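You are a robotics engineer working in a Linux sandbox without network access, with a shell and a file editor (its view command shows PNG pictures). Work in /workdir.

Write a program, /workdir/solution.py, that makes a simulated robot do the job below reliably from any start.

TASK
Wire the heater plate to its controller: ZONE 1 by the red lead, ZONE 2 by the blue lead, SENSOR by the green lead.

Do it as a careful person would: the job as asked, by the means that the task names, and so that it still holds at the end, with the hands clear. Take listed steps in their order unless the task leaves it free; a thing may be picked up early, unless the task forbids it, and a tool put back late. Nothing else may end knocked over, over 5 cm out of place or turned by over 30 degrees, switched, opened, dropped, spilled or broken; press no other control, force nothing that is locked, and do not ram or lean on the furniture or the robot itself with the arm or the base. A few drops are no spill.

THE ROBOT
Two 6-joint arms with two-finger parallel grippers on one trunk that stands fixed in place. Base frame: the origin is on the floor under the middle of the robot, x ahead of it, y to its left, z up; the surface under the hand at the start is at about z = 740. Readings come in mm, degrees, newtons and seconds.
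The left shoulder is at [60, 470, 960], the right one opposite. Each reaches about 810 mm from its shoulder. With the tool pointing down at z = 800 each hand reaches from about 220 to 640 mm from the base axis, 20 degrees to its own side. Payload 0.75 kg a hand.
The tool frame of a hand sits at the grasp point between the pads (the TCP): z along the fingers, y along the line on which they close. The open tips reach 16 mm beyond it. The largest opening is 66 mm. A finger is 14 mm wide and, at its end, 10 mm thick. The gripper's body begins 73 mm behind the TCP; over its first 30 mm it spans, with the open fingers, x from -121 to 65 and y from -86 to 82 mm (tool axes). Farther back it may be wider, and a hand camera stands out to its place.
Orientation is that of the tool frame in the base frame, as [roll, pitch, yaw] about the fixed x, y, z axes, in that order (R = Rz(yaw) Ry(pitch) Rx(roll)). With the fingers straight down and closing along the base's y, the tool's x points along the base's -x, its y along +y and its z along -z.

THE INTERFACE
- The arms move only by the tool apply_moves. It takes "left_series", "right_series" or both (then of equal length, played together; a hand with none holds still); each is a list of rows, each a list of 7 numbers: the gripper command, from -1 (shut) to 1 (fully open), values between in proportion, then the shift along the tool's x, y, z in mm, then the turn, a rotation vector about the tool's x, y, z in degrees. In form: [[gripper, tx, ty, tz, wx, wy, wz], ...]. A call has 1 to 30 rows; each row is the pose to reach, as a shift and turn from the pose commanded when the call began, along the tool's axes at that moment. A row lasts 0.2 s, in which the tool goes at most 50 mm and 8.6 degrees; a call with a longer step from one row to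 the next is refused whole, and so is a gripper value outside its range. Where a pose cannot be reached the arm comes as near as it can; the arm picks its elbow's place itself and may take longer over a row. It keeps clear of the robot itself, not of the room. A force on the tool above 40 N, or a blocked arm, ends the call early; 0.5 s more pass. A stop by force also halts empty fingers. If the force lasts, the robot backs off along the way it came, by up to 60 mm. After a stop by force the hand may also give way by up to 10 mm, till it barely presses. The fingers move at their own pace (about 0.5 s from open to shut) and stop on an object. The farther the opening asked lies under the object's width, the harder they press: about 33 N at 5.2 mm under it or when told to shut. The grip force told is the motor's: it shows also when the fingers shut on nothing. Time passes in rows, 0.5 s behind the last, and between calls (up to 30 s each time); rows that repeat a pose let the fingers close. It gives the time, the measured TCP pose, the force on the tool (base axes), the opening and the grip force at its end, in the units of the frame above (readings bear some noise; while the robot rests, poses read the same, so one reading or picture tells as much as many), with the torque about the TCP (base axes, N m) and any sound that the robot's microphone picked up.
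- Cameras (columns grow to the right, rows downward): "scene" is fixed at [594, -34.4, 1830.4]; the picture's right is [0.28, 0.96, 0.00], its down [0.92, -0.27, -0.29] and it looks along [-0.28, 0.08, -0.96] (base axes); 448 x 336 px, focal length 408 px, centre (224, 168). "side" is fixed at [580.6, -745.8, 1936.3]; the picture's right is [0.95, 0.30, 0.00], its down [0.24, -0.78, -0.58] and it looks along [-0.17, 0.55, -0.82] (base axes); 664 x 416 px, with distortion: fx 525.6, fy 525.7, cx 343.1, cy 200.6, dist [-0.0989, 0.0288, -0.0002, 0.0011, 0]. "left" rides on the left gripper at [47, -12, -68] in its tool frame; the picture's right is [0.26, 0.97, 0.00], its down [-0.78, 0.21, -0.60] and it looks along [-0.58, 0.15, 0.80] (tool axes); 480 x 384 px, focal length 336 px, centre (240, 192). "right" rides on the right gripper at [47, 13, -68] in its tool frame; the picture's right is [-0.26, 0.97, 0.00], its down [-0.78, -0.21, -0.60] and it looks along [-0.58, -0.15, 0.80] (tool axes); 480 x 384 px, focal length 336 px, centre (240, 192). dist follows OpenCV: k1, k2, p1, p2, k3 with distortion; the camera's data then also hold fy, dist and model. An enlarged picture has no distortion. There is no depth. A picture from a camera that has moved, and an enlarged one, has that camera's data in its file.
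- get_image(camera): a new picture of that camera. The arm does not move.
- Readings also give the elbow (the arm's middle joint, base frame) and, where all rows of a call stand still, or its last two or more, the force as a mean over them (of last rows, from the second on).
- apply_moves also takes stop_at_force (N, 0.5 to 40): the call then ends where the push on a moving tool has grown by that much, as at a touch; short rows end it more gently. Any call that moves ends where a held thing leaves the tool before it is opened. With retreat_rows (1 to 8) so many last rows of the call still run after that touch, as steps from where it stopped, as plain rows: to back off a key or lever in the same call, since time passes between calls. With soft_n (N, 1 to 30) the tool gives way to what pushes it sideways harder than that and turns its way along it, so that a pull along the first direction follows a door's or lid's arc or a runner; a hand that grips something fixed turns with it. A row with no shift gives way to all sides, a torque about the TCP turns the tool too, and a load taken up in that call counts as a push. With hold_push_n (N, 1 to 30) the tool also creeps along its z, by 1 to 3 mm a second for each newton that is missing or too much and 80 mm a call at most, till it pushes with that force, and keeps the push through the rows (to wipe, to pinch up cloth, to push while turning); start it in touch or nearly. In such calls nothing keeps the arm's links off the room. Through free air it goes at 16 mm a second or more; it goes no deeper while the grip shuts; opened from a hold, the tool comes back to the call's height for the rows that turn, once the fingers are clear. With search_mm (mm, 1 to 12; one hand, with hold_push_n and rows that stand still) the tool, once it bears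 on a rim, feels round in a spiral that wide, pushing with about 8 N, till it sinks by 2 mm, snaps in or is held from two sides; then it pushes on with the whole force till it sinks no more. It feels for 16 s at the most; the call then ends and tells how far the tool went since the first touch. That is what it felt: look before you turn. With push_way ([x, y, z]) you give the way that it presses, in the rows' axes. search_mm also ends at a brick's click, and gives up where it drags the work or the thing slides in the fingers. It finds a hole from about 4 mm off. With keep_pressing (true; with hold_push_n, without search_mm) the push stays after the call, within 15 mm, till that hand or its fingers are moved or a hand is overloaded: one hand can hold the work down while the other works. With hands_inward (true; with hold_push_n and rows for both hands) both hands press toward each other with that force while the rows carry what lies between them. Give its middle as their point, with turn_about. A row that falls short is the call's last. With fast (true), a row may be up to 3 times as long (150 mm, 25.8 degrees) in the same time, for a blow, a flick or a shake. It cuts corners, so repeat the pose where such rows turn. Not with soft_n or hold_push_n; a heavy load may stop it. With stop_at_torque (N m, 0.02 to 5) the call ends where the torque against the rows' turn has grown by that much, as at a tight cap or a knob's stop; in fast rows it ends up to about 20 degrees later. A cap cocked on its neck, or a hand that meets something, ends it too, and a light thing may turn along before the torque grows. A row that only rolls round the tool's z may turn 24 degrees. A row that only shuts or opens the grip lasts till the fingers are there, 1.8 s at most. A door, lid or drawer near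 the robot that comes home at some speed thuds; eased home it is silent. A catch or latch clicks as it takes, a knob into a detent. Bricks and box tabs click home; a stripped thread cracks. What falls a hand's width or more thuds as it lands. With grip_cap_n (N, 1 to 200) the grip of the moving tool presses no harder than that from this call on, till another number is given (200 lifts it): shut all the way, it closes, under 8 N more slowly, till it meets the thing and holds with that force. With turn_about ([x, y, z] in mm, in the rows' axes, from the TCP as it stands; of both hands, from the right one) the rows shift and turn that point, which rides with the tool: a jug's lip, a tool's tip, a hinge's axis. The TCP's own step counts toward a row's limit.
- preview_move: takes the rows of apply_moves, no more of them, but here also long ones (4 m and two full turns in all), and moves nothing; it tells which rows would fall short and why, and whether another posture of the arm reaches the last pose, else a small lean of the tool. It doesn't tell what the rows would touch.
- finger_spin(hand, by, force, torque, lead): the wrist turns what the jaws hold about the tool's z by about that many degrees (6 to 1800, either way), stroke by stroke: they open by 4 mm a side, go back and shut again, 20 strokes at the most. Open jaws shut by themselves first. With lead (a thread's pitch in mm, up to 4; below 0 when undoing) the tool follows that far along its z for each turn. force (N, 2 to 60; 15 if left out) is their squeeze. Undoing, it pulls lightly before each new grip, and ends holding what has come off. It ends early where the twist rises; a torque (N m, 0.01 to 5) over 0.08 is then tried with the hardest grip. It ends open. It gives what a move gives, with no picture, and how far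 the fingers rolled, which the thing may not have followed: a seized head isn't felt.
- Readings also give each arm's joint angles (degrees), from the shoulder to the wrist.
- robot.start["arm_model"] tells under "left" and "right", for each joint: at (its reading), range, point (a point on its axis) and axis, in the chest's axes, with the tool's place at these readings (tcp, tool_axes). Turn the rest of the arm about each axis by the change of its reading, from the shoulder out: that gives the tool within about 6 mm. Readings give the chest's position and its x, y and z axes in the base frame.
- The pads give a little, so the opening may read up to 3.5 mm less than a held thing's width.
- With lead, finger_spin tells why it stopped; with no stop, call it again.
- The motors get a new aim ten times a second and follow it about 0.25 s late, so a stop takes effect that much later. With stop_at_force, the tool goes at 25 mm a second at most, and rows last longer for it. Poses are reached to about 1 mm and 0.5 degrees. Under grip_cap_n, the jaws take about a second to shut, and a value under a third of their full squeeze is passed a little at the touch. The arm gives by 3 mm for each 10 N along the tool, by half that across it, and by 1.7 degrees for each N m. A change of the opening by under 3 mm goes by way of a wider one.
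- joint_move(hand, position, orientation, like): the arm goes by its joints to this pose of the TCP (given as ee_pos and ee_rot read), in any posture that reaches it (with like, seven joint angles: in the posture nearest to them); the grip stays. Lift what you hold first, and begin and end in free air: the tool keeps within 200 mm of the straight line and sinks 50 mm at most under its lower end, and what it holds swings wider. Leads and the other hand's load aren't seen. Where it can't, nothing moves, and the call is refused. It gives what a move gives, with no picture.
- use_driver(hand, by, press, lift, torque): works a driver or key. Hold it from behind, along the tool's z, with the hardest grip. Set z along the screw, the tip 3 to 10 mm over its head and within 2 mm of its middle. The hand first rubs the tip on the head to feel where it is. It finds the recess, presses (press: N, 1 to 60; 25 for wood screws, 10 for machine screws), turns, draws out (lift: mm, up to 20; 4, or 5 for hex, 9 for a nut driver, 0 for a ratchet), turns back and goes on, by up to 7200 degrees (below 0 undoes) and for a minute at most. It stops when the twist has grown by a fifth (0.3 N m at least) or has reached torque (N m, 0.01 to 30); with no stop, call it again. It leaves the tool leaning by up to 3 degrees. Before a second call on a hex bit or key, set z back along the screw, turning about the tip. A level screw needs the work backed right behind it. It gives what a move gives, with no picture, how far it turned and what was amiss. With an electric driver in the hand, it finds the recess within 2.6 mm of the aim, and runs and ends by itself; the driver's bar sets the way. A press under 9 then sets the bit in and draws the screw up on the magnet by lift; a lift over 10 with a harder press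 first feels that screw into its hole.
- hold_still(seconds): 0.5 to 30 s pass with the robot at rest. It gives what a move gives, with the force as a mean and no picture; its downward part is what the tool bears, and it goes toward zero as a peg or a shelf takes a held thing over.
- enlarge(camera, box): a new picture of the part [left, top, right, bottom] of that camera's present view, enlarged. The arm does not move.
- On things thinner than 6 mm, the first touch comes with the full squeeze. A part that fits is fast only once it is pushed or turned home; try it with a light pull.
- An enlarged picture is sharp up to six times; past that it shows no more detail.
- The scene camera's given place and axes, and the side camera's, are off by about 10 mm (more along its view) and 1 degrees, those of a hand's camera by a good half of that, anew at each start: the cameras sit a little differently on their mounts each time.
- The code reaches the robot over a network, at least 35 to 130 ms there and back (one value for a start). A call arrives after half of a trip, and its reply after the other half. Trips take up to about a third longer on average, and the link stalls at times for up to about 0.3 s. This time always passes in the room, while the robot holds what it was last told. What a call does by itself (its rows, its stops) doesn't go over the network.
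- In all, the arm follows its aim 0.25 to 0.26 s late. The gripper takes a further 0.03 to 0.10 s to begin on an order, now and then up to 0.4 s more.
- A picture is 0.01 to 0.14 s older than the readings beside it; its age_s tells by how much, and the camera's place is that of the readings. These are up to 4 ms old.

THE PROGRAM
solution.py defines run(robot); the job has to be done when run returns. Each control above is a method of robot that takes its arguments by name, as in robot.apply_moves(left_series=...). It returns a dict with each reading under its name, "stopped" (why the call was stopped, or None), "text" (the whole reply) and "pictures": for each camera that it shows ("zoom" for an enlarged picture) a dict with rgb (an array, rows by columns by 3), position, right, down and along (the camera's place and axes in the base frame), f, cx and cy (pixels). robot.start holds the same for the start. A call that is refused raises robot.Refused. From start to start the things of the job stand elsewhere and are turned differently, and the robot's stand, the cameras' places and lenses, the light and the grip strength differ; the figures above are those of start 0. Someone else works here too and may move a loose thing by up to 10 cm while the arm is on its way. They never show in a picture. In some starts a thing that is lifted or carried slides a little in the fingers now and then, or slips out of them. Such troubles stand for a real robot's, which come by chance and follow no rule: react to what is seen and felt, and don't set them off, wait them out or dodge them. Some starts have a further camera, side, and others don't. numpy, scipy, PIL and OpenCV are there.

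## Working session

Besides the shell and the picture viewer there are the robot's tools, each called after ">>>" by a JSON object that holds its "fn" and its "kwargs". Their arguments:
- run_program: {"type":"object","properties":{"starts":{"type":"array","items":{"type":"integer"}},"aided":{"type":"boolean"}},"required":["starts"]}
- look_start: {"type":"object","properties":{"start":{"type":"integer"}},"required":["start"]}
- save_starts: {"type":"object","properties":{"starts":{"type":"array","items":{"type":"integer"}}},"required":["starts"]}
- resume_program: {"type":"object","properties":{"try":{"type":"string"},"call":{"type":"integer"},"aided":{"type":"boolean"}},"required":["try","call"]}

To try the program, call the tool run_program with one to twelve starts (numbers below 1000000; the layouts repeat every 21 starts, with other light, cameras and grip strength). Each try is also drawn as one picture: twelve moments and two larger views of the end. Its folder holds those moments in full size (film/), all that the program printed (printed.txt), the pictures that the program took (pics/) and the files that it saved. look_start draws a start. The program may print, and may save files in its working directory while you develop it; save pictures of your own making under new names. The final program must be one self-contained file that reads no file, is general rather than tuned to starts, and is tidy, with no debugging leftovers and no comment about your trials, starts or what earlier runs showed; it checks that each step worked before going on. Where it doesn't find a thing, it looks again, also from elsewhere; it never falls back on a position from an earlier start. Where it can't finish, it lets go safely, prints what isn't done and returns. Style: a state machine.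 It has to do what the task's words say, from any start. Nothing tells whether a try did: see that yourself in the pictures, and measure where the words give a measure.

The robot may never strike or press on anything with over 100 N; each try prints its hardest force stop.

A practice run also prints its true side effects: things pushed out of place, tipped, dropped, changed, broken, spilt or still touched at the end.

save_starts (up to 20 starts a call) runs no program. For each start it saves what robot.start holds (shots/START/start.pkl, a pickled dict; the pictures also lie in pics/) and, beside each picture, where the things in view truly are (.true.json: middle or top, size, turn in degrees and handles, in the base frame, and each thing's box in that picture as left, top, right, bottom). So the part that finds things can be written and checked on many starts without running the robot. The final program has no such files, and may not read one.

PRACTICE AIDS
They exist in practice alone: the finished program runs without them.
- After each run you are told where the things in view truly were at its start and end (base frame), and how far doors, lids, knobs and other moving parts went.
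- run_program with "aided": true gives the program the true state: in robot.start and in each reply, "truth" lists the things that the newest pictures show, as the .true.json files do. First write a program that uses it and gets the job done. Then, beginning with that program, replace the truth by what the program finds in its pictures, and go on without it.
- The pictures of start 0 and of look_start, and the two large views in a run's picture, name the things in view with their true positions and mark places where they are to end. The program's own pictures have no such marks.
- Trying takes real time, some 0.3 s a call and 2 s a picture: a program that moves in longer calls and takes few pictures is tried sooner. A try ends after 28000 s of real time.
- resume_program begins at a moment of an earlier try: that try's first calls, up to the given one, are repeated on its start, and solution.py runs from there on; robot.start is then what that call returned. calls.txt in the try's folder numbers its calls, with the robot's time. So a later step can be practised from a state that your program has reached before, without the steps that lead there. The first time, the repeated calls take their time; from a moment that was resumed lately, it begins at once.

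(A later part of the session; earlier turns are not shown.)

```bash
cd /workdir/dev; cat world.py plan.py
```

```text
class Device:
    """A box with three labelled sockets in its front."""

    def __init__(self, name, model, size):
        self.name, self.model = name, model
        depth, width, height = size
        self.box = np.array([(0, -width / 2, TABLE_Z - SOCKET_Z), (depth, width / 2, TABLE_Z + height - SOCKET_Z)])
        self.pose = None
        self.sockets = {}
        self.seated = set()

    def nudge(self, shift, rotvec):
        if self.pose is not None:
            self.pose = self.pose.moved(shift, rotvec)

    def socket(self, colour):
        return self.pose @ Pose(p=self.sockets[colour])

    def gap(self, points):
        """The least distance of the points from the box and the plugs in it; negative inside."""
        if self.pose is None:
            return np.inf
        points = self.pose.inv()(points)
        outside = np.maximum(self.box[0] - points, points - self.box[1])
        gaps = [np.linalg.norm(np.maximum(outside, 0), axis=1) + np.minimum(outside.max(1), 0)]
        for colour in self.seated:
            offset = points - self.sockets[colour]
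            offset[:, 0] -= offset[:, 0].clip(-50, 0)
            gaps.append(np.linalg.norm(offset, axis=1) - PLUG_RADIUS)
        return np.min(gaps)


class Belief:
    """A Kalman filter over the poses of the devices and the errors in the hands' readings."""

    def __init__(self, arms, devices):
        self.rows = {member: slice(6 * k, 6 * k + 6) for k, member in enumerate(arms + devices)}
        self.covariance = np.kron(np.eye(len(self.rows)), variances(5, 5, 5, 3, 3, 3))

    def place(self, device, seen):
        """Starts afresh with a device that stands on the table about where it was seen."""
        device.pose = level((*seen.p[:2], SOCKET_Z), seen.yaw)
        rows = self.rows[device]
        self.covariance[rows] = self.covariance[:, rows] = 0
        self.covariance[rows, rows] = variances(25, 25, 0.5, 0.2, 0.2, 10)

    def observe(self, arm, device, view, seen=None):
        """Corrects hand and device by a picture of the face; False if the face isn't where expected."""
        shift, rotvec = map(np.linalg.norm, np.split(arm.last_look.way_to(arm.read), 2))
        drift = [min(0.6 + 0.025 * shift + 0.06 * rotvec, 5)] * 3 + [min(0.15 + 0.005 * shift + 0.025 * rotvec, 2.5)] * 3
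        self.covariance[self.rows[arm], self.rows[arm]] += variances(*drift)
        arm.last_look = arm.read

        effect = np.zeros((6, len(self.covariance)))
        effect[:, self.rows[device]] = np.eye(6)
        effect[:, self.rows[arm]] = -np.eye(6)
        effect[:, self.rows[arm]][:3, 3:] = np.radians(np.cross(np.eye(3), device.pose.p - arm.tool.p))
        before = effect @ self.covariance @ effect.T
        if seen is None:
            pose, after, agreeing, in_view = track_face(view, device.model, device.pose, before)
        else:
            pose, after, agreeing, in_view = fit_face(view, device.model, seen, device.pose, before, (3, 2, 2), 2.5)
        if agreeing < max(16, 0.55 * in_view):
            return False

        gain = self.covariance @ effect.T @ np.linalg.inv(before)
        change = gain @ device.pose.way_to(pose)
        self.covariance -= gain @ (before - after) @ gain.T
        for member, rows in self.rows.items():
            member.nudge(*np.split(change[rows], 2))
        view.pose = arm.tool @ arm.mount
        return True


LEADS = {"red": "ZONE 1", "blue": "ZONE 2", "green": "SENSOR"}
LEAD_LENGTH = 530.0
BOW_MARGIN = 55.0


def lead_line(a, b):
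    """How a lead runs between plugs with these poses, seen from above."""
    t = np.linspace(0, 1, 30)[:, None]
    weights = np.hstack([(1 - t) ** 3, 3 * (1 - t) ** 2 * t, 3 * (1 - t) * t ** 2, t ** 3])
    for bulge in range(60, 400, 20):
        guides = [BOOT_END, BOOT_END - (bulge, 0, 0)]
        line = weights @ np.r_[a(guides), b(guides[::-1])][:, :2]
        if np.linalg.norm(np.diff(line, axis=0), axis=1).sum() > LEAD_LENGTH:
            break
    return line


def nearness(places, others, scale):
    return sum(np.exp(-(cdist(places, other).min() / scale) ** 2) for other in others)


class Leads:
    """Where the loose plugs were last seen, and from that how the leads lie."""

    def __init__(self, devices):
        self.devices = devices
        self.loose = {colour: [] for colour in LEADS}

    def seated(self, colour):
        return [device.socket(colour) for device in self.devices if colour in device.seated]

    def remember(self, colour, plug):
        self.forget(colour, plug)
        farthest_first = sorted(self.loose[colour], key=lambda other: -distance(other, plug))
        self.loose[colour] = ([plug] + farthest_first)[:2 - len(self.seated(colour))]

    def forget(self, colour, plug):
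        self.loose[colour] = [other for other in self.loose[colour] if distance(other, plug) > 130]

    def bow_gap(self, colour, plug):
        """How far a plug lies outside the bow that this lead makes once it is wired."""
        a, b = (device.socket(colour) for device in self.devices)
        outline = np.r_[[a.p[:2]], lead_line(a, b), [b.p[:2]]].astype(np.float32)
        return -cv2.pointPolygonTest(outline, plug(MIDDLE)[:2].tolist(), True)

    def under_bow(self, colour):
        """The plugs of later leads that this one would cover, with their colours."""
        later = list(LEADS)[list(LEADS).index(colour) + 1:]
        return [(other, plug) for other in later for plug in self.loose[other] if self.bow_gap(colour, plug) < BOW_MARGIN]

    def spots(self, colour, plug):
        """The best places to lay this plug, with their costs: near by, in the open, its lead on no other plug."""
        earlier = list(LEADS)[:list(LEADS).index(colour)]
        ends = {other: self.loose[other] + self.seated(other) for other in LEADS}
        far_ends = [end for end in ends.pop(colour) if distance(end, plug) > 130][-1:]
        lines = [lead_line(*pair) for pair in ends.values() if len(pair) == 2]
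        plugs = [[end(MIDDLE)[:2]] for other in ends for end in self.loose[other]]

        def cost(spot):
            place = [spot(MIDDLE)[:2]]
            total = distance(spot, plug) / 100 + angle_between(spot, plug) / 30
            total += 14 * nearness(place, plugs, 60) + 5 * nearness(place, lines, 35)
            total += sum(20 * np.exp(-device.gap([spot.p]) / 40) for device in self.devices)
            total += sum(30 * np.exp(-max(self.bow_gap(other, spot), -20) / 35) for other in earlier)
            for end in far_ends:
                span, old_span = (np.linalg.norm(pose(BOOT_END) - end(BOOT_END)) for pose in (spot, plug))
                total += 12 * nearness(lead_line(spot, end), plugs, 45)
                if self.seated(colour):
                    total += max(span - LEAD_LENGTH + 80, 0) / 3
                else:
                    total += max(span - old_span - 10, 0) / 12 + max(old_span - span, 0) / 50
            return total

        grid = itertools.product(range(290, 471, 30), range(-390, 481, 30), (-55, -28, 0, 28, 55))
        spots = [level((x, y, LYING_Z), yaw) for x, y, yaw in grid]
        return sorted(((cost(spot), spot) for spot in spots if 50 < distance(spot, plug) < 330), key=lambda s: s[0])


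def block(low, high):
    """Points that fill a box."""
    spans = [np.linspace(a, b, int(np.ceil((b - a) / 24)) + 1) for a, b in zip(low, high)]
    return np.array(list(itertools.product(*spans)))


# The hand behind its fingers, in the tool frame: rail, housing, its stalk, camera and wrist.
HAND_BODY = np.concatenate([
    block((-22, -86, -100), (22, 86, -73)), block((-119, -22, -130), (-72, 22, -87)),
    block((-72, -10, -128), (-30, 10, -108)), block((40, -26, -90), (65, 26, -68)),
    block((-32, -32, -200), (32, 32, -100))])
FINGER_BODY = np.concatenate([FINGER_TIP, np.add(FINGER_TIP, FINGER_WAIST) / 2, FINGER_WAIST, FINGER_ROOT])

PICK_OPENING = 34.0
HOVER_OPENING = 52.0
TIP_SETBACK = 11.5
TIP_RISE = 2.0
HOVER = Pose(p=(25, 0, -100))
CARRY_Z = TABLE_Z + 100
PICK_ROOMS = (28, 16, 6)
SPOT_ROOM = 32
SKEWS_AND_ROLLS = ((0, 0), (-16, 0), (16, 0), (0, -12), (0, 12))
TILTS = (4, 10, 16, 22, 28, 34, 40, 45)


def clearance(devices, tool, opening):
    """The hand's least distance from the table and the devices. The fingers may come nearer."""
    body = tool(HAND_BODY)
    fingers = tool(np.concatenate([on_finger(FINGER_BODY, side, opening) for side in (-1, 1)]))
    return min(body[:, 2].min() - TABLE_Z, *(min(d.gap(body), d.gap(fingers) + 12) for d in devices))


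def stand_clearance(tool):
    """The hand's distance from the robot's trunk and from the beam that bears its arms."""
    x, _, z = tool(HAND_BODY).T
    return np.minimum(x - 125, np.maximum(x - 182, z - 865)).min()


def rolled(degrees):
    return Pose(turn([degrees, 0, 0]))


class Grasp:
    """A way to take a plug by its barrel: the hand tilted along it, perhaps askew, rolled or facing its tail."""

    def __init__(self, tilt, skew=0, roll=0, backward=False):
        self.tilt, self.angles = tilt, np.array([tilt, skew, roll, 180 * backward])
        R = turn([0, 0, 180 * backward]) @ leaning(tilt)
        tips = np.array(FINGER_TIP) @ R.T
        rise = max(TIP_RISE, 1 + PICK_OPENING / 2 * abs(np.sin(np.radians(roll))))
        self.hold = Pose(R, (-TIP_SETBACK - tips[:, 0].max(), 0, rise - PLUG_RADIUS - tips[:, 2].min()))
        pivot = Pose(p=(-TIP_SETBACK - 5, 0, 0))
        self.swing = pivot @ Pose(turn([0, 0, skew])) @ pivot.inv() @ rolled(roll)
        self.awkwardness = ((tilt - 25) / 14) ** 2 + (skew / 10) ** 2 + (roll / 6) ** 2 + 14 * backward

    def at(self, plug):
        return plug @ self.swing @ self.hold

    def settled(self, plug):
        """How a plug between the open fingers will sit once they have shut on it."""
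        held = plug @ self.swing
        return Pose(held.R, held.p * [1, 0, 1])

    def unlike(self, other):
        return np.abs(self.angles - other.angles).sum() > 6


def pose_cost(arm, devices, tool, opening, longest, room=6):
    """Grows as a pose stretches the arm, straightens its wrist or brings the hand close to something."""
    stretch = arm.chain.stretch(tool)
    if stretch > longest:
        return np.inf
    gap, (bend, roll) = clearance(devices, tool, opening), arm.chain.wrist_angles(tool)
    margins = np.array([longest - stretch, stretch - 185, gap - room, bend - 9, 110 - roll, stand_clearance(tool)])
    if margins.min() < 0:
        return np.inf
    return np.sum((np.maximum([120, 40, 18, 14, 50, 25] - margins, 0) / [42, 25, 6, 7, 28, 12]) ** 2)


def pick_cost(arm, devices, grasp, plug, room):
    """The cost of a grasp whose hand stays that far from the devices on its way down."""
    tool, cost = grasp.at(plug), grasp.awkwardness
    for share, opening in ((0, PICK_OPENING), (0.45, PICK_OPENING), (1, HOVER_OPENING)):
        if np.isfinite(cost):
            cost += pose_cost(arm, devices, tool @ Pose(p=share * HOVER.p), opening, 596, room) / 3
    return cost


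def best_roll(arm, devices, hold, socket):
    """The cost of plugging in with this hold, and the roll about the socket's axis that serves best."""
    return min(((roll / 22) ** 2 + pose_cost(arm, devices, socket @ rolled(roll) @ hold, 28, 576), roll)
               for roll in range(-42, 43, 7))


def plug_in_options(arms, devices, socket):
    options = [(best_roll(arm, devices, Grasp(tilt).hold, socket)[0], arm, tilt) for arm in arms for tilt in TILTS[2:]]
    return [option for option in options if np.isfinite(option[0])]


def cheapest(choices, possible=lambda *choice: True):
    """Of tuples that begin with a cost, the rest of the cheapest possible one."""
    for cost, *choice in sorted(choices, key=lambda c: c[0]):
        if np.isfinite(cost) and possible(*choice):
            return choice
    return None


def pick_choices(arms_and_grasps, devices, plug, failed, room):
    """Those of them that can take the plug and aren't like one that failed, with their costs."""
    choices = [(pick_cost(arm, devices, grasp, plug, room), arm, grasp) for arm, grasp in arms_and_grasps
               if all(arm is not other_arm or grasp.unlike(other) for other_arm, other in failed)]
    return sorted((choice for choice in choices if np.isfinite(choice[0])), key=lambda choice: choice[0])


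def plan_direct(options, devices, plug, failed, room):
    """The arm and grasp that take the plug straight to its socket, or None."""
    choices = []
    for onward, arm, tilt in options:
        grasps = [(arm, Grasp(tilt, *how)) for how in SKEWS_AND_ROLLS]
        choices += [(onward + cost, arm, grasp) for cost, _, grasp in pick_choices(grasps, devices, plug, failed, room)]
    return cheapest(choices, lambda arm, grasp: arm.reaches(grasp.at(plug)))


def plan_relay(arms, options, devices, plug, failed, room, spots):
    """An arm, a grasp and one of the spots, from which the plug can then go straight to its socket."""
    grasps = [Grasp(tilt, *how, backward) for tilt, how, backward in itertools.product(TILTS, SKEWS_AND_ROLLS, (False, True))]
    picks = pick_choices(itertools.product(arms, grasps), devices, plug, failed, room)
    picks = list(itertools.islice((pick for pick in picks if pick[1].reaches(pick[2].at(plug))), 10))
    ways_on = [(cost, arm, Grasp(tilt)) for cost, arm, tilt in options]
    choices = []
    for spot_cost, spot in spots() if picks and options else []:
        onward = min(cost + pick_cost(arm, devices, grasp, spot, SPOT_ROOM) for cost, arm, grasp in ways_on)
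        if np.isfinite(onward):
            choices += [(spot_cost + (cost + onward + lay_cost(arm, devices, spot @ grasp.hold)) / 2, arm, grasp, spot)
                        for cost, arm, grasp in picks]
        if len(choices) > 500:
            break
    return cheapest(choices, lambda arm, grasp, spot: arm.reaches(spot @ grasp.hold))


def lay_cost(arm, devices, tool):
    return pose_cost(arm, devices, tool, PICK_OPENING, 590, SPOT_ROOM)


def spot_for(arm, devices, held, spots):
    """That one of the spots on which this hand lays its plug best."""
    return min(spots, key=lambda s: s[0] + min(lay_cost(arm, devices, s[1] @ held.inv()), 1000))[1]


def route(arm, devices, goal):
    """Poses that lead to the goal over the leads and round the devices."""
    start = arm.tool
    wanted = min(25, *(clearance(devices, pose, arm.opening) - 2 for pose in (start, goal)))
    routes = []
    for rise, back in ((0, 0), (0, 50), (0, 100), (60, 0), (60, 80), (0, 150), (130, 0), (130, 100)):
        height = max(start.p[2], goal.p[2], CARRY_Z) + rise
        middle = between(start, goal, 0.5).moved((-back, 0, 0))
        poses = [Pose(pose.R, (*pose.p[:2], height)) for pose in (start, middle, goal)] + [goal]
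        passed = [pose for a, b in zip([start] + poses, poses) for pose in steps(a, b, 20, 10)]
        gap = min(min(clearance(devices, pose, arm.opening) - wanted, 598 - arm.chain.stretch(pose),
                      stand_clearance(pose) + 10, arm.chain.wrist_angles(pose)[0] - 7) for pose in passed)
        if gap >= 0:
            return poses
        routes.append((-gap, poses))
    return cheapest(routes)[0]


def viewpoint(arm, devices, place, heading, lean, ahead, away):
    """A pose, about so turned and tilted, from which the hand's camera sees the place.

    The place lies about that far away, and by the angle ahead off the direction of the fingers.
    """
    sight = turn(ahead * np.array([-0.26 * arm.side, -0.97, 0])) @ UP
    choices = []
    for swing, tilt, farther in itertools.product(range(-60, 61, 15), (-10, 0, 10), (-40, 0, 40, 80)):
        R = turn([0, 0, heading + swing]) @ leaning(lean + tilt)
        tool = Pose(R, place - R @ (arm.mount.p + max(away + farther, 230) * sight))
        cost = (swing / 20) ** 2 + (tilt / 12) ** 2 + abs(farther) / 50
        choices.append((cost + 0.3 * pose_cost(arm, devices, tool, FULL_OPENING, 590, 20), tool))
    choice = cheapest(choices, arm.reaches)
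    return choice and choice[0]
```

```bash
cd /workdir/dev; cat geo.py hand.py plug.py
```

```text
import collections
import contextlib
import copy
import functools
import itertools

import cv2
import numpy as np
from scipy.ndimage import gaussian_filter1d, map_coordinates
from scipy.spatial.distance import cdist
from scipy.spatial.transform import Rotation

TABLE_Z = 740.0
UP = np.array([0.0, 0.0, 1.0])


def unit(v):
    return v / np.maximum(np.linalg.norm(v, axis=-1, keepdims=True), 1e-9)


def turn(rotvec):
    return Rotation.from_rotvec(rotvec, degrees=True).as_matrix()


def turn_of(matrix):
    return Rotation.from_matrix(matrix).as_rotvec(degrees=True)


class Pose:
    """A rigid transform: rotation R and place p."""

    def __init__(self, R=None, p=(0, 0, 0)):
        self.R = np.eye(3) if R is None else np.array(R, float)
        self.p = np.array(p, float)

    def __matmul__(self, other):
        return Pose(self.R @ other.R, self(other.p))

    def __call__(self, points):
        return np.asarray(points, float) @ self.R.T + self.p

    def inv(self):
        return Pose(self.R.T, -self.R.T @ self.p)

    def moved(self, shift=(0, 0, 0), rotvec=(0, 0, 0)):
        """Shifted, and turned about its own origin, in the outer frame's axes."""
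        return Pose(turn(rotvec) @ self.R, self.p + shift)

    def way_to(self, other):
        """The shift and turn with which moved gives the other pose."""
        return np.r_[other.p - self.p, turn_of(other.R @ self.R.T)]

    @property
    def yaw(self):
        return np.degrees(np.arctan2(self.R[1, 0], self.R[0, 0]))


def level(place, yaw):
    return Pose(turn([0, 0, yaw]), place)


def between(a, b, share):
    return a.moved(*np.split(a.way_to(b) * share, 2))


def steps(a, b, mm, degrees):
    """Poses from a to b, no farther apart than that."""
    shift, rotvec = np.split(a.way_to(b), 2)
    count = int(np.ceil(max(np.linalg.norm(shift) / mm, np.linalg.norm(rotvec) / degrees, 1)))
    return [between(a, b, (k + 1) / count) for k in range(count)]


def distance(a, b):
    return np.linalg.norm(a.p - b.p)


def angle_between(a, b):
    """Degrees between the x axes of two poses."""
    return np.degrees(np.arccos(np.clip(a.R[:, 0] @ b.R[:, 0], -1, 1)))


def unrolled(pose, up):
    """The pose turned about its x until its z is nearest to up."""
    left = unit(np.cross(up, pose.R[:, 0]))
    return Pose(np.c_[pose.R[:, 0], left, np.cross(pose.R[:, 0], left)], pose.p)


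class View:
    """A picture together with the pose of its camera."""

    def __init__(self, picture, pose):
        self.picture = picture
        self.rgb = picture["rgb"].astype(np.float32)
        self.grey = self.rgb.mean(2)
        self.f = picture["f"]
        self.centre = np.array([picture["cx"], picture["cy"]]) - 0.5
        self.pose = pose
        self.hidden = np.zeros(self.grey.shape, bool)

    def project(self, points):
        q = (np.asarray(points, float) - self.pose.p) @ self.pose.R
        return q[..., :2] / np.maximum(q[..., 2:], 1.0) * self.f + self.centre

    def depth(self, points):
        return (np.asarray(points, float) - self.pose.p) @ self.pose.R[:, 2]

    def ray(self, pixels):
        q = (np.asarray(pixels, float) - self.centre) / self.f
        return np.concatenate([q, np.ones_like(q[..., :1])], -1) @ self.pose.R.T

    def on_level(self, pixels, z):
        ray = self.ray(pixels)
        return self.pose.p + ray * (z - self.pose.p[2]) / np.minimum(ray[..., 2:], -1e-3)

    def sees(self, pixels, hidden=None):
        rows, cols = self.grey.shape
        x, y = np.moveaxis(np.round(pixels).astype(int), -1, 0)
        inside = (x >= 1) & (x < cols - 1) & (y >= 1) & (y < rows - 1)
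        hidden = self.hidden if hidden is None else hidden
        return inside & ~hidden[y.clip(0, rows - 1), x.clip(0, cols - 1)]


def sample(image, pixels):
    return map_coordinates(image, [pixels[..., 1], pixels[..., 0]], order=1, mode="nearest")


def edge_offsets(image, pixels, normals, reach, polarity):
    """How far along each normal the best edge lies, and its step in value.

    A polarity of 1 asks for a rise along the normal, -1 for a fall, 0 for either.
    """
    steps = np.arange(-reach - 2, reach + 2.01, 0.5)
    profile = sample(image, pixels[:, None] + steps[:, None] * normals[:, None])
    slope = gaussian_filter1d(profile, 1.6, axis=1, order=1, mode="nearest") * 6
    polarity = np.broadcast_to(polarity, len(pixels))[:, None]
    slope = np.where(polarity == 0, np.abs(slope), slope * polarity)
    peak = (slope[:, 1:-1] >= slope[:, :-2]) & (slope[:, 1:-1] > slope[:, 2:])
    liked = slope[:, 1:-1] * peak * np.exp(-0.5 * (steps[1:-1] / (reach + 1)) ** 2)
    liked[:, :3] = liked[:, -3:] = 0
    best = liked.argmax(1) + 1
    rows = np.arange(len(pixels))
    a, b, c = slope[rows, best - 1], slope[rows, best], slope[rows, best + 1]
    fine = np.clip(0.5 * (a - c) / np.minimum(a - 2 * b + c, -1e-6), -0.5, 0.5)
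    return steps[best] + 0.5 * fine, np.where(liked.max(1) > 0, b, 0)


def variances(*spread):
    return np.diag(np.square(np.array(spread, float)))


def fit_pose(pose, match, prior, covariance, reaches, noise=1.0):
    """Moves a model until its outline lies on the edges found by match(pose, reach).

    match yields (view, model points, image normals, edge pixels). The prior's covariance is
    in mm along and degrees about the outer axes; noise is an edge's error in pixels. Returns
    the pose, its covariance and the number of edge points that agree with it.
    """
    weight = np.linalg.inv(covariance)
    info, agreeing = weight, 0
    for reach in reaches:
        matches = [m for m in match(pose, reach) if len(m[1])]
        for scale in (reach, 0.5 * reach, max(0.25 * reach, 0.6), max(0.15 * reach, 0.5)):
            off = pose.way_to(prior)
            info, pull, agreeing = weight.copy(), weight @ off, 0
            for view, points, normals, found in matches:
                world = pose(points)
                pixels = view.project(world)
                miss = ((found - pixels) * normals).sum(1)
                along = np.c_[view.f * normals, -((pixels - view.centre) * normals).sum(1)]
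                push = (along / view.depth(world)[:, None]) @ view.pose.R.T
                jacobian = np.c_[push, np.radians(np.cross(world - pose.p, push))]
                trust = 1.0 / (1 + (miss / scale) ** 2) ** 2 / max(scale, noise) ** 2
                info += jacobian.T @ (jacobian * trust[:, None])
                pull += jacobian.T @ (miss * trust)
                agreeing += int((np.abs(miss) < 1.0).sum())
            step = np.linalg.solve(info, pull)
            pose = pose.moved(step[:3], step[3:])
    return pose, np.linalg.inv(info), agreeing


def line_points(a, b, count):
    a, b = np.array(a, float), np.array(b, float)
    share = (np.arange(count)[:, None] + 0.5) / count
    return a + (b - a) * share, np.tile(unit(b - a), (count, 1))


def image_normals(view, world, tangents, outward):
    """Pixels of outline points, and unit normals there on the side of outward."""
    pixels = view.project(world)
    along = unit(view.project(world + 0.1 * tangents) - pixels)
    normals = np.c_[-along[:, 1], along[:, 0]]
    side = ((view.project(world + 0.1 * outward) - pixels) * normals).sum(1)
    return pixels, normals * np.where(side < 0, -1, 1)[:, None]


def fill_hull(mask, pixels):
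    hull = cv2.convexHull(np.round(np.clip(pixels, -4000, 4000)).astype(np.int32))
    cv2.fillConvexPoly(mask, hull, 1)


def grown(mask, by):
    disc = cv2.getStructuringElement(cv2.MORPH_ELLIPSE, (2 * by + 1, 2 * by + 1))
    return cv2.dilate(mask.astype(np.uint8), disc) > 0


# A finger in the tool frame, with its pad at y = 0 and its back toward +y.
FINGER_EDGES = (
    ((7.2, 2.4, 16), (13.5, 14.8, -14), (1, 0.5, 0), 16),
    ((7.2, 0, 16), (-2.4, 0, 16), (0, -1, 1), 8),
    ((-2.4, 0, 16), (-12.65, 2.7, -14), (-1, -1, 0), 16),
)
FINGER_TIP = ((7.2, 0, 16), (7.2, 2.4, 16), (-2.4, 0, 16), (-2.4, 2.4, 16))
FINGER_WAIST = ((17.7, 23.1, -34), (17.7, 4.0, -34), (-19.5, 4.0, -34), (-19.5, 23.1, -34))
FINGER_ROOT = tuple((x, y, z) for x, z in ((23.5, -44), (23.5, -58), (-26, -44), (-26, -58)) for y in (5, 27))


def on_finger(points, side, opening):
    return (np.asarray(points, float) + [0, opening / 2, 0]) * [1, side, 1]


def finger_mask(view, tool, opening, margin=4):
    mask = np.zeros(view.grey.shape, np.uint8)
    for side, part in itertools.product((-1, 1), (FINGER_TIP, FINGER_ROOT)):
        fill_hull(mask, view.project(tool(on_finger(FINGER_WAIST + part, side, opening))))
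    return grown(mask, margin)


def calibrate_mount(pictures, mount, opening):
    """The camera's pose in the tool frame, from the outline of the open fingers."""
    parts = []
    for side in (-1, 1):
        for a, b, outward, count in FINGER_EDGES:
            points, tangents = line_points(on_finger(a, side, opening), on_finger(b, side, opening), count)
            parts.append((points, tangents, np.tile(np.multiply(outward, [1, side, 1]), (count, 1))))
    points, tangents, outward = (np.concatenate(x) for x in zip(*parts))
    view = View(pictures[0], Pose(mount.R))
    brightest = np.max([p["rgb"].mean(2) for p in pictures], 0).astype(np.float32)
    nominal = Pose(p=-mount.p)

    blurred = cv2.GaussianBlur(np.log(brightest + 20), (0, 0), 2)
    _, normals = image_normals(view, nominal(points), tangents, outward)
    span = np.arange(-14, 14.1, 1.0)
    shifts = np.array(list(itertools.product(span, span, span[::2])))
    pixels = view.project(nominal(points) + shifts[:, None])
    step = sample(blurred, pixels + 4 * normals) - sample(blurred, pixels - 4 * normals)
    guess = nominal.moved(shifts[np.minimum(step, 0.8).sum(1).argmax()])

    def match(pose, reach):
        pixels, normals = image_normals(view, pose(points), tangents, outward)
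        offsets, strength = edge_offsets(brightest, pixels, normals, reach, 1)
        good = view.sees(pixels) & (strength > 8)
        yield view, points[good], normals[good], (pixels + offsets[:, None] * normals)[good]

    pose, _, agreeing = fit_pose(guess, match, nominal, variances(10, 10, 10, 0.5, 0.5, 0.5), (8, 5, 3, 2))
    return pose.inv() @ view.pose, agreeing / len(points)


# A plug's frame lies in the front of its barrel, with x toward the pin. Outlines are (x, radius).
PLUG_RADIUS = 9.5
PIN_LENGTH = 12.0
LYING_Z = TABLE_Z + PLUG_RADIUS
BARREL = ((0, 8.8), (-0.8, 9.5), (-28, 9.5), (-32, 7.0))
BOOT = ((-32, 4.9), (-44, 3.9))
PIN = ((0, 5.0), (PIN_LENGTH, 5.0))
MIDDLE = np.array([-16.0, 0, 0])
BOOT_END = np.array([BOOT[1][0], 0, 0])
TINTS = {"red": (1, -1.35, 0), "blue": (0, -0.9, 1), "green": (-0.6, 1, -0.45)}


def rings(outline, count=48):
    angle = np.linspace(0, 2 * np.pi, count, endpoint=False)
    return np.concatenate([np.c_[np.full(count, x), r * np.cos(angle), r * np.sin(angle)] for x, r in outline])


def tint(view, colour):
    """How much of a lead's colour each pixel has."""
    return np.maximum(view.rgb @ np.array(TINTS[colour], np.float32), 0)


def colour_mask(view, colour):
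    return tint(view, colour) > 0.24 * view.rgb.max(2) + 4


def lead_mask(view, but=None):
    """Where leads and their plugs are in the picture, but for those of one colour."""
    return grown(np.any([colour_mask(view, colour) for colour in TINTS if colour != but], 0), 2)


def silhouette(view, pose, outline, count):
    """Model points spread evenly round a turned body's outline, and their image normals."""
    points = rings(outline)
    pixels = view.project(pose(points))
    order = cv2.convexHull(pixels.astype(np.float32), returnPoints=False)[:, 0]
    order = np.r_[order, order[0]]
    points, pixels = points[order], pixels[order]
    way = np.r_[0, np.cumsum(np.linalg.norm(np.diff(pixels, axis=0), axis=1))]
    at = (np.arange(count) + 0.5) / count * way[-1]
    piece = np.searchsorted(way, at) - 1
    share = ((at - way[piece]) / (way[piece + 1] - way[piece]))[:, None]
    along = unit(pixels[piece + 1] - pixels[piece])
    normals = np.c_[along[:, 1], -along[:, 0]]
    normals *= np.sign(((pixels[piece] - pixels.mean(0)) * normals).sum(1))[:, None]
    return points[piece] + (points[piece + 1] - points[piece]) * share, normals


def boot_seam(view, pose, count):
    """The arc where the dark boot meets the barrel, as seen from behind, with normals toward the boot."""
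    eye = pose.inv()(view.pose.p)
    angle = np.arctan2(eye[2], eye[1]) + np.radians(np.linspace(-85, 85, count))
    radial = np.c_[0 * angle, np.cos(angle), np.sin(angle)]
    points = np.array([BOOT[0][0], 0, 0]) + BOOT[0][1] * radial
    tangents = np.cross([1, 0, 0], radial)
    return points, image_normals(view, pose(points), tangents @ pose.R.T, -radial @ pose.R.T)[1]


def fit_plug(view, colour, guess, covariance, reaches):
    """A plug's pose from its barrel's outline, with the share of that outline that agrees."""
    image, mask = tint(view, colour), colour_mask(view, colour).astype(np.float32)
    others, counts = lead_mask(view, colour), []

    def edges(pose, points, normals, reach, hidden):
        pixels = view.project(pose(points))
        offsets, strength = edge_offsets(image, pixels, normals, reach, -1)
        found = pixels + offsets[:, None] * normals
        good = view.sees(found, hidden | others) & (strength > 4)
        good &= (sample(mask, found - 2.5 * normals) > 0.5) & (sample(mask, found + 3.5 * normals) < 0.5)
        counts.append(len(points) - 0.6 * (view.sees(pixels) & ~view.sees(pixels, others)).sum())
        return view, points[good], normals[good], found[good]

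    def match(pose, reach):
        counts.clear()
        behind = pose.inv()(view.pose.p)[0] - BOOT[0][0]
        covered = np.zeros(image.shape, np.uint8)
        fill_hull(covered, view.project(pose(rings(BOOT if behind < 16 else PIN, 16))))
        yield edges(pose, *silhouette(view, pose, BARREL, 100), reach, view.hidden | grown(covered, 2))
        if behind < -0.5 * view.depth(pose.p) and view.depth(pose.p) < 0.6 * view.f:
            yield edges(pose, *boot_seam(view, pose, 24), reach, view.hidden)

    pose, _, agreeing = fit_pose(guess, match, guess, covariance, reaches)
    return pose, agreeing / sum(counts)


def track_plug(view, colour, guess, covariance):
    """The pose of a plug that is within some millimetres of the guess, or None."""
    reaches = np.maximum(np.array([6, 4, 2, 1, 0]) * view.f / view.depth(guess.p), 2)
    pose, quality = fit_plug(view, colour, guess, covariance, reaches)
    return pose if quality > 0.3 else None


def find_plugs(view, colour, way=(0, 0, 0)):
    """The poses of the plugs of one colour that lie in full view; in doubt, they point along way."""
    mask = colour_mask(view, colour)
    mask |= lead_mask(view, colour) & ~grown(~grown(mask, 9), 9)
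    gap = cv2.distanceTransform(np.pad(mask, 1).astype(np.uint8), cv2.DIST_L2, 5)[1:-1, 1:-1]
    grid = np.stack(np.meshgrid(np.arange(mask.shape[1]), np.arange(mask.shape[0])), -1)
    ground = view.on_level(grid, LYING_Z)
    scale = view.f / view.depth(ground)
    thick = np.where((gap > 2.5) & (scale > 0.4), gap / scale, 0)
    colourful = mask.astype(np.float32)
    found = []
    for _ in range(5):
        row, col = np.unravel_index(thick.argmax(), thick.shape)
        if thick[row, col] < 5.0:
            break
        middle, size = ground[row, col], scale[row, col]
        thick[np.linalg.norm(grid - [col, row], axis=-1) < 24 * size] = 0
        if view.hidden[row, col]:
            continue
        guess = best_plug_guess(view, colourful, middle, way)
        pose = track_plug(view, colour, guess, variances(60, 60, 0.05 * view.depth(middle), 4, 4, 30))
        if pose and view.sees(view.project(pose([(8, 0, 0), (-40, 0, 0)]))).all():
            found.append(pose)
    return found


def best_plug_guess(view, colourful, middle, way):
    """The level pose near a coloured blob that best explains barrel, boot and lead."""
    barrel = np.array([(x, y, 0) for x in (-3, -9, -16, -23, -28) for y in (-6, 0, 6)], float)
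    beside = np.array([(x, y, 0) for x in (-5, -14, -24) for y in (-15, 15)] + [(8, 0, 0), (16, 0, 0)], float)
    boot = np.array([(x, 0, 0) for x in (-38, -40.5, -43)], float)
    lead = np.array([(x, 0, -0.5) for x in (-50, -54)], float)
    poses = [level(middle, yaw) @ Pose(p=(16 + shift, 0, 0))
             for yaw in range(0, 360, 8) for shift in (-8, -4, 0, 4, 8)]

    def at(points):
        return view.project(np.array([pose(points) for pose in poses]))

    around = np.median(sample(view.grey, at(beside)))
    dark = np.clip(2 - 3 * view.rgb.max(2) / (around + 1), 0, 1) * ~view.hidden
    score = (2 * sample(colourful, at(barrel)).mean(1) - sample(colourful, at(beside)).mean(1)
             + sample(dark, at(boot)).mean(1) + 0.4 * sample(colourful, at(lead)).mean(1))
    return poses[np.argmax(score + [0.3 * pose.R[:, 0] @ way for pose in poses])]


def crossing_lead(view, plug, colour):
    """The colour of a lead that is where the fingers would take the plug, and its side of the plug; or None."""
    zone = np.zeros(view.grey.shape, np.uint8)
    fill_hull(zone, view.project(plug(np.r_[rings(BARREL, 12), list(itertools.product((-22, -6), (-17, 17), [-6]))])))
    found = {other: np.argwhere(colour_mask(view, other) & (zone > 0) & ~view.hidden) for other in TINTS if other != colour}
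    other = max(found, key=lambda other: len(found[other]))
    if len(found[other]) < 0.05 * zone.sum():
        return None
    place = view.on_level(found[other].mean(0)[::-1], plug.p[2] + 15)
    return other, np.sign(plug.inv()(place)[1])
```

```bash
cd /workdir/dev; cat face.py kin.py arm.py
```

```text
# A face's frame lies in its middle socket, with x into the device, y to the left and z up.
SOCKET_Z = TABLE_Z + 44.5
SOCKET_PITCH = 63.0
SOCKETS = np.array([(0, SOCKET_PITCH, 0), (0, 0, 0), (0, -SOCKET_PITCH, 0)])
DISC_RADIUS, RIM_RADIUS = 11.7, 14.35


class FaceModel:
    """The printed front of a device: its edges, and the look of one socket."""

    def __init__(self, dark, bottom, top):
        self.dark = dark
        parts = []
        angle = np.linspace(0, 2 * np.pi, 40, endpoint=False)
        radial = np.c_[0 * angle, np.cos(angle), np.sin(angle)]
        round_way = np.c_[0 * angle, -np.sin(angle), np.cos(angle)]

        def add(points, tangents, outward, polarity):
            parts.append((points, tangents, np.broadcast_to(outward, points.shape), np.full(len(points), polarity)))

        for socket in SOCKETS:
            add(socket + DISC_RADIUS * radial, round_way, radial, 1)
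            if dark:
                add(socket + RIM_RADIUS * radial, round_way, radial, -1)
                continue
            for side in (-1, 1):
                add(*line_points(socket + (0, side * 25.3, 43), socket + (0, side * 25.3, 64), 5), (0, side, 0), 1)
            for z, side in ((39.9, -1), (67.1, 1)):
                add(*line_points(socket + (0, -22, z), socket + (0, 22, z), 7), (0, 0, side), 1)
        for side in (-1, 1):
            add(*line_points((0, side * 99.8, bottom + 6), (0, side * 99.8, top - 6), 12), (0, side, 0), 0)
        add(*line_points((0, -92, bottom), (0, 92, bottom), 24), (0, 0, -1), 1 if dark else -1)
        self.points, self.tangents, self.outward, self.polarity = (np.concatenate(x) for x in zip(*parts))

        radius = np.hypot(*np.meshgrid(np.arange(-18, 19), np.arange(-18, 19)))
        shades = (0, 1, 0.1) if dark else (0, 0.7, 1)
        look = np.select([radius < DISC_RADIUS, radius < RIM_RADIUS], shades[:2], shades[2])
        self.socket_look = cv2.GaussianBlur(look.astype(np.float32), (0, 0), 1.2)


def face_edges(view, model, pose):
    return image_normals(view, pose(model.points), model.tangents @ pose.R.T, model.outward @ pose.R.T)


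def fit_face(view, model, guess, prior, covariance, reaches, noise=1.0):
    """A face's pose, its covariance, and how many of the edge points in view agree, of how many."""
    hidden = view.hidden | lead_mask(view)

    def match(pose, reach):
        pixels, normals = face_edges(view, model, pose)
        offsets, strength = edge_offsets(view.grey, pixels, normals, reach, model.polarity)
        found = pixels + offsets[:, None] * normals
        good = view.sees(pixels, hidden) & view.sees(found, hidden) & (strength > 2 + 0.06 * sample(view.grey, found))
        yield view, model.points[good], normals[good], found[good]

    pose, covariance, agreeing = fit_pose(guess, match, prior, covariance, reaches, noise)
    return pose, covariance, agreeing, view.sees(view.project(pose(model.points)), hidden).sum()


def track_face(view, model, prior, covariance):
    """As fit_face, for a face that is known to about a centimetre."""
    hidden = view.hidden | lead_mask(view)
    blurred = cv2.GaussianBlur(np.log(view.grey + 10), (0, 0), 1.5)
    _, normals = face_edges(view, model, prior)
    span = np.linspace(-3, 3, 21) * np.sqrt(np.trace(covariance[:3, :3]) / 3).clip(1.5, 5)
    shifts = np.array(list(itertools.product(span, span, [0]))) @ view.pose.R.T
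    pixels = view.project(prior(model.points) + shifts[:, None])
    step = (sample(blurred, pixels + 2.5 * normals) - sample(blurred, pixels - 2.5 * normals)) * model.polarity
    guess = prior.moved(shifts[(np.clip(step, -0.5, 0.5) * view.sees(pixels, hidden)).sum(1).argmax()])
    return fit_face(view, model, guess, prior, covariance, (6, 4, 3, 2), noise=2.5)


def flatten(view, pose, ys, zs):
    """The picture as it lies on the plane x = 0 of pose, seen from the front, and where it is in view."""
    y, z = np.meshgrid(ys, zs)
    world = pose(np.stack([0 * y, y, z], -1))
    pixels = view.project(world).astype(np.float32)
    image = cv2.remap(view.grey, pixels, None, cv2.INTER_LINEAR, borderMode=cv2.BORDER_REPLICATE)
    return image, view.sees(pixels) & (view.depth(world) > 30)


def socket_candidates(view, model):
    """Places that look like a socket, as (likeness, place, yaw), best first."""
    found = []
    for yaw, distance in itertools.product((-30, -15, 0, 15, 30), 110 * 1.11 ** np.arange(17)):
        plane = level((*view.pose.p[:2], SOCKET_Z), yaw) @ Pose(p=(distance, 0, 0))
        ys = np.arange(0.9 * distance + 20, -0.9 * distance - 20, -1.0)
        zs = np.arange(32 + 0.12 * distance, -32 - 0.12 * distance, -1.0)
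        image, seen = flatten(view, plane, ys, zs)
        likeness = cv2.matchTemplate(image, model.socket_look, cv2.TM_CCOEFF_NORMED)
        contrast = cv2.matchTemplate(image, model.socket_look, cv2.TM_CCOEFF)
        likeness *= seen[18:-18, 18:-18] & (contrast > 800)
        peaks = (likeness > 0.5) & (likeness == cv2.dilate(likeness, np.ones((15, 15))))
        for row, col in zip(*np.nonzero(peaks)):
            found.append((likeness[row, col], plane((0, ys[col + 18], zs[row + 18])), yaw))
    distinct = []
    for candidate in sorted(found, key=lambda c: -c[0]):
        pixel = view.project(candidate[1])
        if all(np.linalg.norm(pixel - view.project(c[1])) > 12 for c in distinct):
            distinct.append(candidate)
    return distinct[:8]


def pose_from_sockets(view, start, slots, pixels):
    """A nearly upright face whose sockets of these slots lie at these pixels."""
    def match(pose, reach):
        for normal in np.eye(2):
            yield view, SOCKETS[slots], np.tile(normal, (len(slots), 1)), pixels

    return fit_pose(start, match, start, variances(15, 15, 15, 3, 3, 15), (40, 20, 6))[0]


def find_face(view, model):
    """The pose of the face, wherever it is in the view, or None."""
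    candidates = socket_candidates(view, model)
    guesses = []
    for (_, place, yaw), slot in itertools.product(candidates[:4], range(3)):
        start = level(place, yaw) @ Pose(p=-SOCKETS[slot])
        slots, pixels = [slot], [view.project(place)]
        for other in set(range(3)) - {slot}:
            expected = view.project(start(SOCKETS[other]))
            misses = [np.linalg.norm(view.project(c[1]) - expected) for c in candidates]
            if min(misses) < 0.4 * np.linalg.norm(expected - pixels[0]) / abs(other - slot):
                slots.append(other)
                pixels.append(view.project(candidates[np.argmin(misses)][1]))
        guesses.append(pose_from_sockets(view, start, slots, np.array(pixels)))
    best, most = None, 0
    for guess in guesses:
        size = view.f / view.depth(guess.p)
        prior = level((*guess.p[:2], SOCKET_Z), guess.yaw)
        reaches = np.maximum(np.array([5, 4, 3, 2, 1, 0]) * size, 2)
        pose, _, agreeing, seen = fit_face(view, model, guess, prior, variances(40, 40, 20, 4, 4, 20), reaches)
        if agreeing > max(most, 70, 0.6 * seen) and pose.R[2, 2] > np.cos(np.radians(12)):
            best, most = pose, agreeing
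    return best


GLYPH_WIDTHS = {"Z": 61, "O": 78, "N": 72, "E": 67, "S": 67, "R": 72, " ": 28, "1": 56, "2": 56}


def lettering(text):
    """A word in bold capitals, light on dark."""
    cells = []
    for letter in text:
        cell = np.zeros((72, GLYPH_WIDTHS[letter]), np.float32)
        if letter != " ":
            ink = cv2.putText(np.zeros((160, 160), np.uint8), letter, (20, 130), cv2.FONT_HERSHEY_SIMPLEX, 4, 255, 14)
            x, y, width, height = cv2.boundingRect(ink)
            drawn = cell[:, 5:-18] if letter == "1" else cell[:, 5:-5]
            drawn[:] = cv2.resize(ink[y:y + height, x:x + width], drawn.shape[::-1], interpolation=cv2.INTER_AREA)
        if letter == "1":
            cell[-11:, 6:-3] = 255
        cells.append(cell)
    return np.pad(np.hstack(cells), ((14, 14), (0, 0)))


def read_labels(view, model, face, labels):
    """The socket that bears each label, or None if the print isn't clear."""
    looks = [[cv2.GaussianBlur(cv2.resize(word, size, interpolation=cv2.INTER_AREA), (0, 0), 1.2)
              for size in itertools.product(range(121, 140, 3), (30, 35))] for word in map(lettering, labels)]
    likeness = np.zeros((len(labels), len(SOCKETS)))
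    for slot, socket in enumerate(SOCKETS):
        image, seen = flatten(view, face @ Pose(p=socket), np.arange(31, -31, -0.4), np.arange(36, 15, -0.4))
        if seen.mean() > 0.9:
            image = image if model.dark else -image
            likeness[:, slot] = [max(cv2.matchTemplate(image, look, cv2.TM_CCOEFF_NORMED).max() for look in sizes)
                                 for sizes in looks]
    rows = np.arange(len(labels))
    second, best = sorted(itertools.permutations(rows), key=lambda slots: likeness[rows, slots].sum())[-2:]
    margin = likeness[rows, best].sum() - likeness[rows, second].sum()
    return SOCKETS[list(best)] if likeness[rows, best].min() > 0.55 and margin > 0.04 else None


class Chain:
    """An arm's kinematics, from the robot's own model of it."""

    def __init__(self, model, chest):
        self.used = [i for i, axis in enumerate(model["axis"]) if np.linalg.norm(axis) > 0.5]
        self.rest = np.array(model["at"])[self.used]
        self.limits = np.array(model["range"])[self.used]
        self.points = chest(np.array(model["point"])[self.used])
        self.axes = unit(np.array(model["axis"])[self.used]) @ chest.R.T
        axes = Rotation.from_matrix(np.array(model["tool_axes"]).T).as_matrix()
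        self.tool = chest @ Pose(axes, model["tcp"])
        self.shoulder = self.points[1]
        self.wrist = self.tool.inv()(self.points[4])
        self.upper_arm, self.forearm = np.linalg.norm(np.diff(self.points[[1, 2, 4]], axis=0), axis=1)

    def stretch(self, tool):
        """How far the wrist is from the shoulder."""
        return np.linalg.norm(tool(self.wrist) - self.shoulder)

    def wrist_angles(self, tool):
        """By how many degrees the wrist is bent, and the forearm rolled, with the elbow up."""
        along, stretch = unit(tool(self.wrist) - self.shoulder), self.stretch(tool)
        under = unit(along * along[2] - UP)
        dip = np.arccos(np.clip((stretch ** 2 + self.forearm ** 2 - self.upper_arm ** 2) / (2 * stretch * self.forearm), -1, 1))
        a, b, aside = np.array([along, under, np.cross(along, under)]) @ tool.R[:, 2]
        ahead, inward = a * np.cos(dip) + b * np.sin(dip), b * np.cos(dip) - a * np.sin(dip)
        return np.degrees([np.arccos(np.clip(ahead, -1, 1)), np.arctan2(abs(aside), inward)])

    def forward(self, joints):
        """The tool's pose, and its motion (mm, degrees) for each degree of each joint."""
        carried, points, axes = Pose(), [], []
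        for point, axis, angle in zip(self.points, self.axes, joints - self.rest):
            points.append(carried(point))
            axes.append(carried.R @ axis)
            R = turn(axis * angle)
            carried = carried @ Pose(R, point - R @ point)
        tool = carried @ self.tool
        return tool, np.r_[np.radians(np.cross(axes, tool.p - np.array(points))).T, np.array(axes).T]

    def inverse(self, target, joints):
        """Joint angles near the given ones that reach the target, and by how much they miss it."""
        scale = np.array([1, 1, 1, 4, 4, 4.0])
        for _ in range(25):
            tool, jacobian = self.forward(joints)
            miss = tool.way_to(target) * scale
            if np.linalg.norm(miss) < 0.02:
                break
            jacobian = jacobian * scale[:, None]
            step = np.linalg.solve(jacobian.T @ jacobian + 0.02 * np.eye(6), jacobian.T @ miss)
            joints = np.clip(joints + step * min(1, 20 / np.abs(step).max()), *self.limits.T)
        return joints, np.linalg.norm(miss)


# Degrees by which each joint trails its command before its friction lets it follow.
PLAY = np.array([0.22, 1.0, 0.6, 0.25, 0.35, 0.25])
# Degrees by which each joint gives for each N m.
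GIVE = np.array([0.33, 0.22, 0.14, 0.8, 0.33, 0.5])
FULL_OPENING = 66.0
POINTING_DOWN = np.diag([-1.0, 1.0, -1.0])


class Stopped(Exception):
    """A move ended before its goal."""


def leaning(tilt):
    """Fingers down, their tips swung forward by tilt."""
    return turn([0, -tilt, 0]) @ POINTING_DOWN


def picture_pose(picture):
    axes = np.array([picture["right"], picture["down"], picture["along"]]).T
    return Pose(Rotation.from_matrix(axes).as_matrix(), picture["position"])


class Link:
    """The robot, its latest readings and what it has heard."""

    def __init__(self, robot):
        self.robot, self.reading, self.heard = robot, robot.start, ""

    def play(self, hand, rows):
        self.reading = self.robot.apply_moves(**{hand + "_series": rows})
        self.heard += str(self.reading.get("heard") or "")
        return self.reading["stopped"]


class Arm:
    """One arm with its camera. Poses are the tool's true ones, as far as they are known."""

    def __init__(self, link, name):
        start = link.reading
        self.link, self.name = link, name
        self.side = 1 if name == "left" else -1
        self.chain = Chain(start["arm_model"][name], Pose(np.array(start["chest axes"]).T, start["chest position"]))
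        self.error = Pose()
        self.commanded = self.last_look = self.read
        self.lead = np.zeros(6)
        self.grip = 1.0
        self.open_pictures = [start["pictures"][name]]
        self.mount = self.read.inv() @ picture_pose(self.open_pictures[0])

    @property
    def joints(self):
        return np.array(self.link.reading[self.name + "_joint angles"])[self.chain.used]

    @property
    def read(self):
        return self.chain.forward(self.joints)[0]

    @property
    def tool(self):
        read = self.read
        return Pose(read.R @ self.error.R, read.p + self.error.p)

    @property
    def opening(self):
        return self.link.reading[self.name + "_grip_width"]

    def nudge(self, shift, rotvec):
        self.error = self.error.moved(shift, self.read.R.T @ rotvec)

    def as_read(self, tool):
        return Pose(tool.R @ self.error.R.T, tool.p - self.error.p)

    def reaches(self, tool):
        joints, miss = self.chain.inverse(self.as_read(tool), self.chain.rest)
        return miss < 1 and np.abs(joints[:, None] - self.chain.limits).min() > 4

    def play(self, rows):
        stopped = self.link.play(self.name, rows)
        if stopped:
            self.commanded, self.lead = self.read, np.zeros(6)
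            raise Stopped(stopped)

    def command(self, aims):
        """Commands these sets of joint angles, one after the other."""
        poses = [self.commanded]
        for aim in aims:
            poses += steps(poses[-1], self.chain.forward(aim)[0], 45, 8)
        for first in range(1, len(poses), 30):
            part = poses[first:first + 30]
            rows = [self.commanded.inv() @ pose for pose in part]
            rows = [[float(x) for x in (self.grip, *row.p, *turn_of(row.R))] for row in rows]
            self.play(rows)
            self.commanded = part[-1]

    def move(self, *goals, pace=30.0, way=None):
        """Goes through the goals in straight lines, leading each joint by its play.

        With way, the last goal is reached so that the arm is ready to go on in that direction.
        """
        joints, last, aims = self.joints, self.read, []
        self.commanded = self.chain.forward(joints + self.lead)[0]
        for goal in map(self.as_read, goals):
            for pose in steps(last, goal, pace, 6):
                ahead = self.chain.inverse(pose, joints)[0]
                self.lead = np.where(np.abs(ahead - joints) > 0.03, np.sign(ahead - joints) * PLAY, self.lead)
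                joints = ahead
                aims.append(joints + self.lead)
            last = goal
        if way is not None:
            self.lead = np.sign(np.linalg.solve(self.chain.forward(joints)[1], np.r_[way, 0, 0, 0])) * PLAY
            aims[-1:] = [joints + self.lead * share for share in (-1.8, -1.8, -1.8, -0.5, 0.3, 0.75, 1)]
        self.command(aims)

    def press(self, goal, force):
        """Goes on to a near goal, and bears on what it meets there with that force."""
        joints = self.chain.inverse(self.as_read(goal), self.joints)[0]
        torques = np.degrees(self.chain.forward(joints)[1][:3].T @ force) / 1000
        self.command([joints + self.lead + GIVE * torques])

    def relax(self):
        self.lead = np.zeros(6)
        self.command([self.joints])

    def set_opening(self, width):
        grip = float(np.clip(2 * width / FULL_OPENING - 1, -1, 1))
        if grip != self.grip:
            self.grip = grip
            self.play([[grip, 0, 0, 0, 0, 0, 0]])

    def calibrate(self):
        mount, quality = calibrate_mount(self.open_pictures, self.mount, self.opening)
        if quality > 0.5:
            self.mount = mount

    def picture(self):
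        return self.link.robot.get_image(camera=self.name)["pictures"][self.name]

    def view_of(self, picture):
        view = View(picture, self.tool @ self.mount)
        view.hidden = finger_mask(view, self.tool, self.opening)
        return view

    def look(self):
        return self.view_of(self.picture())
```

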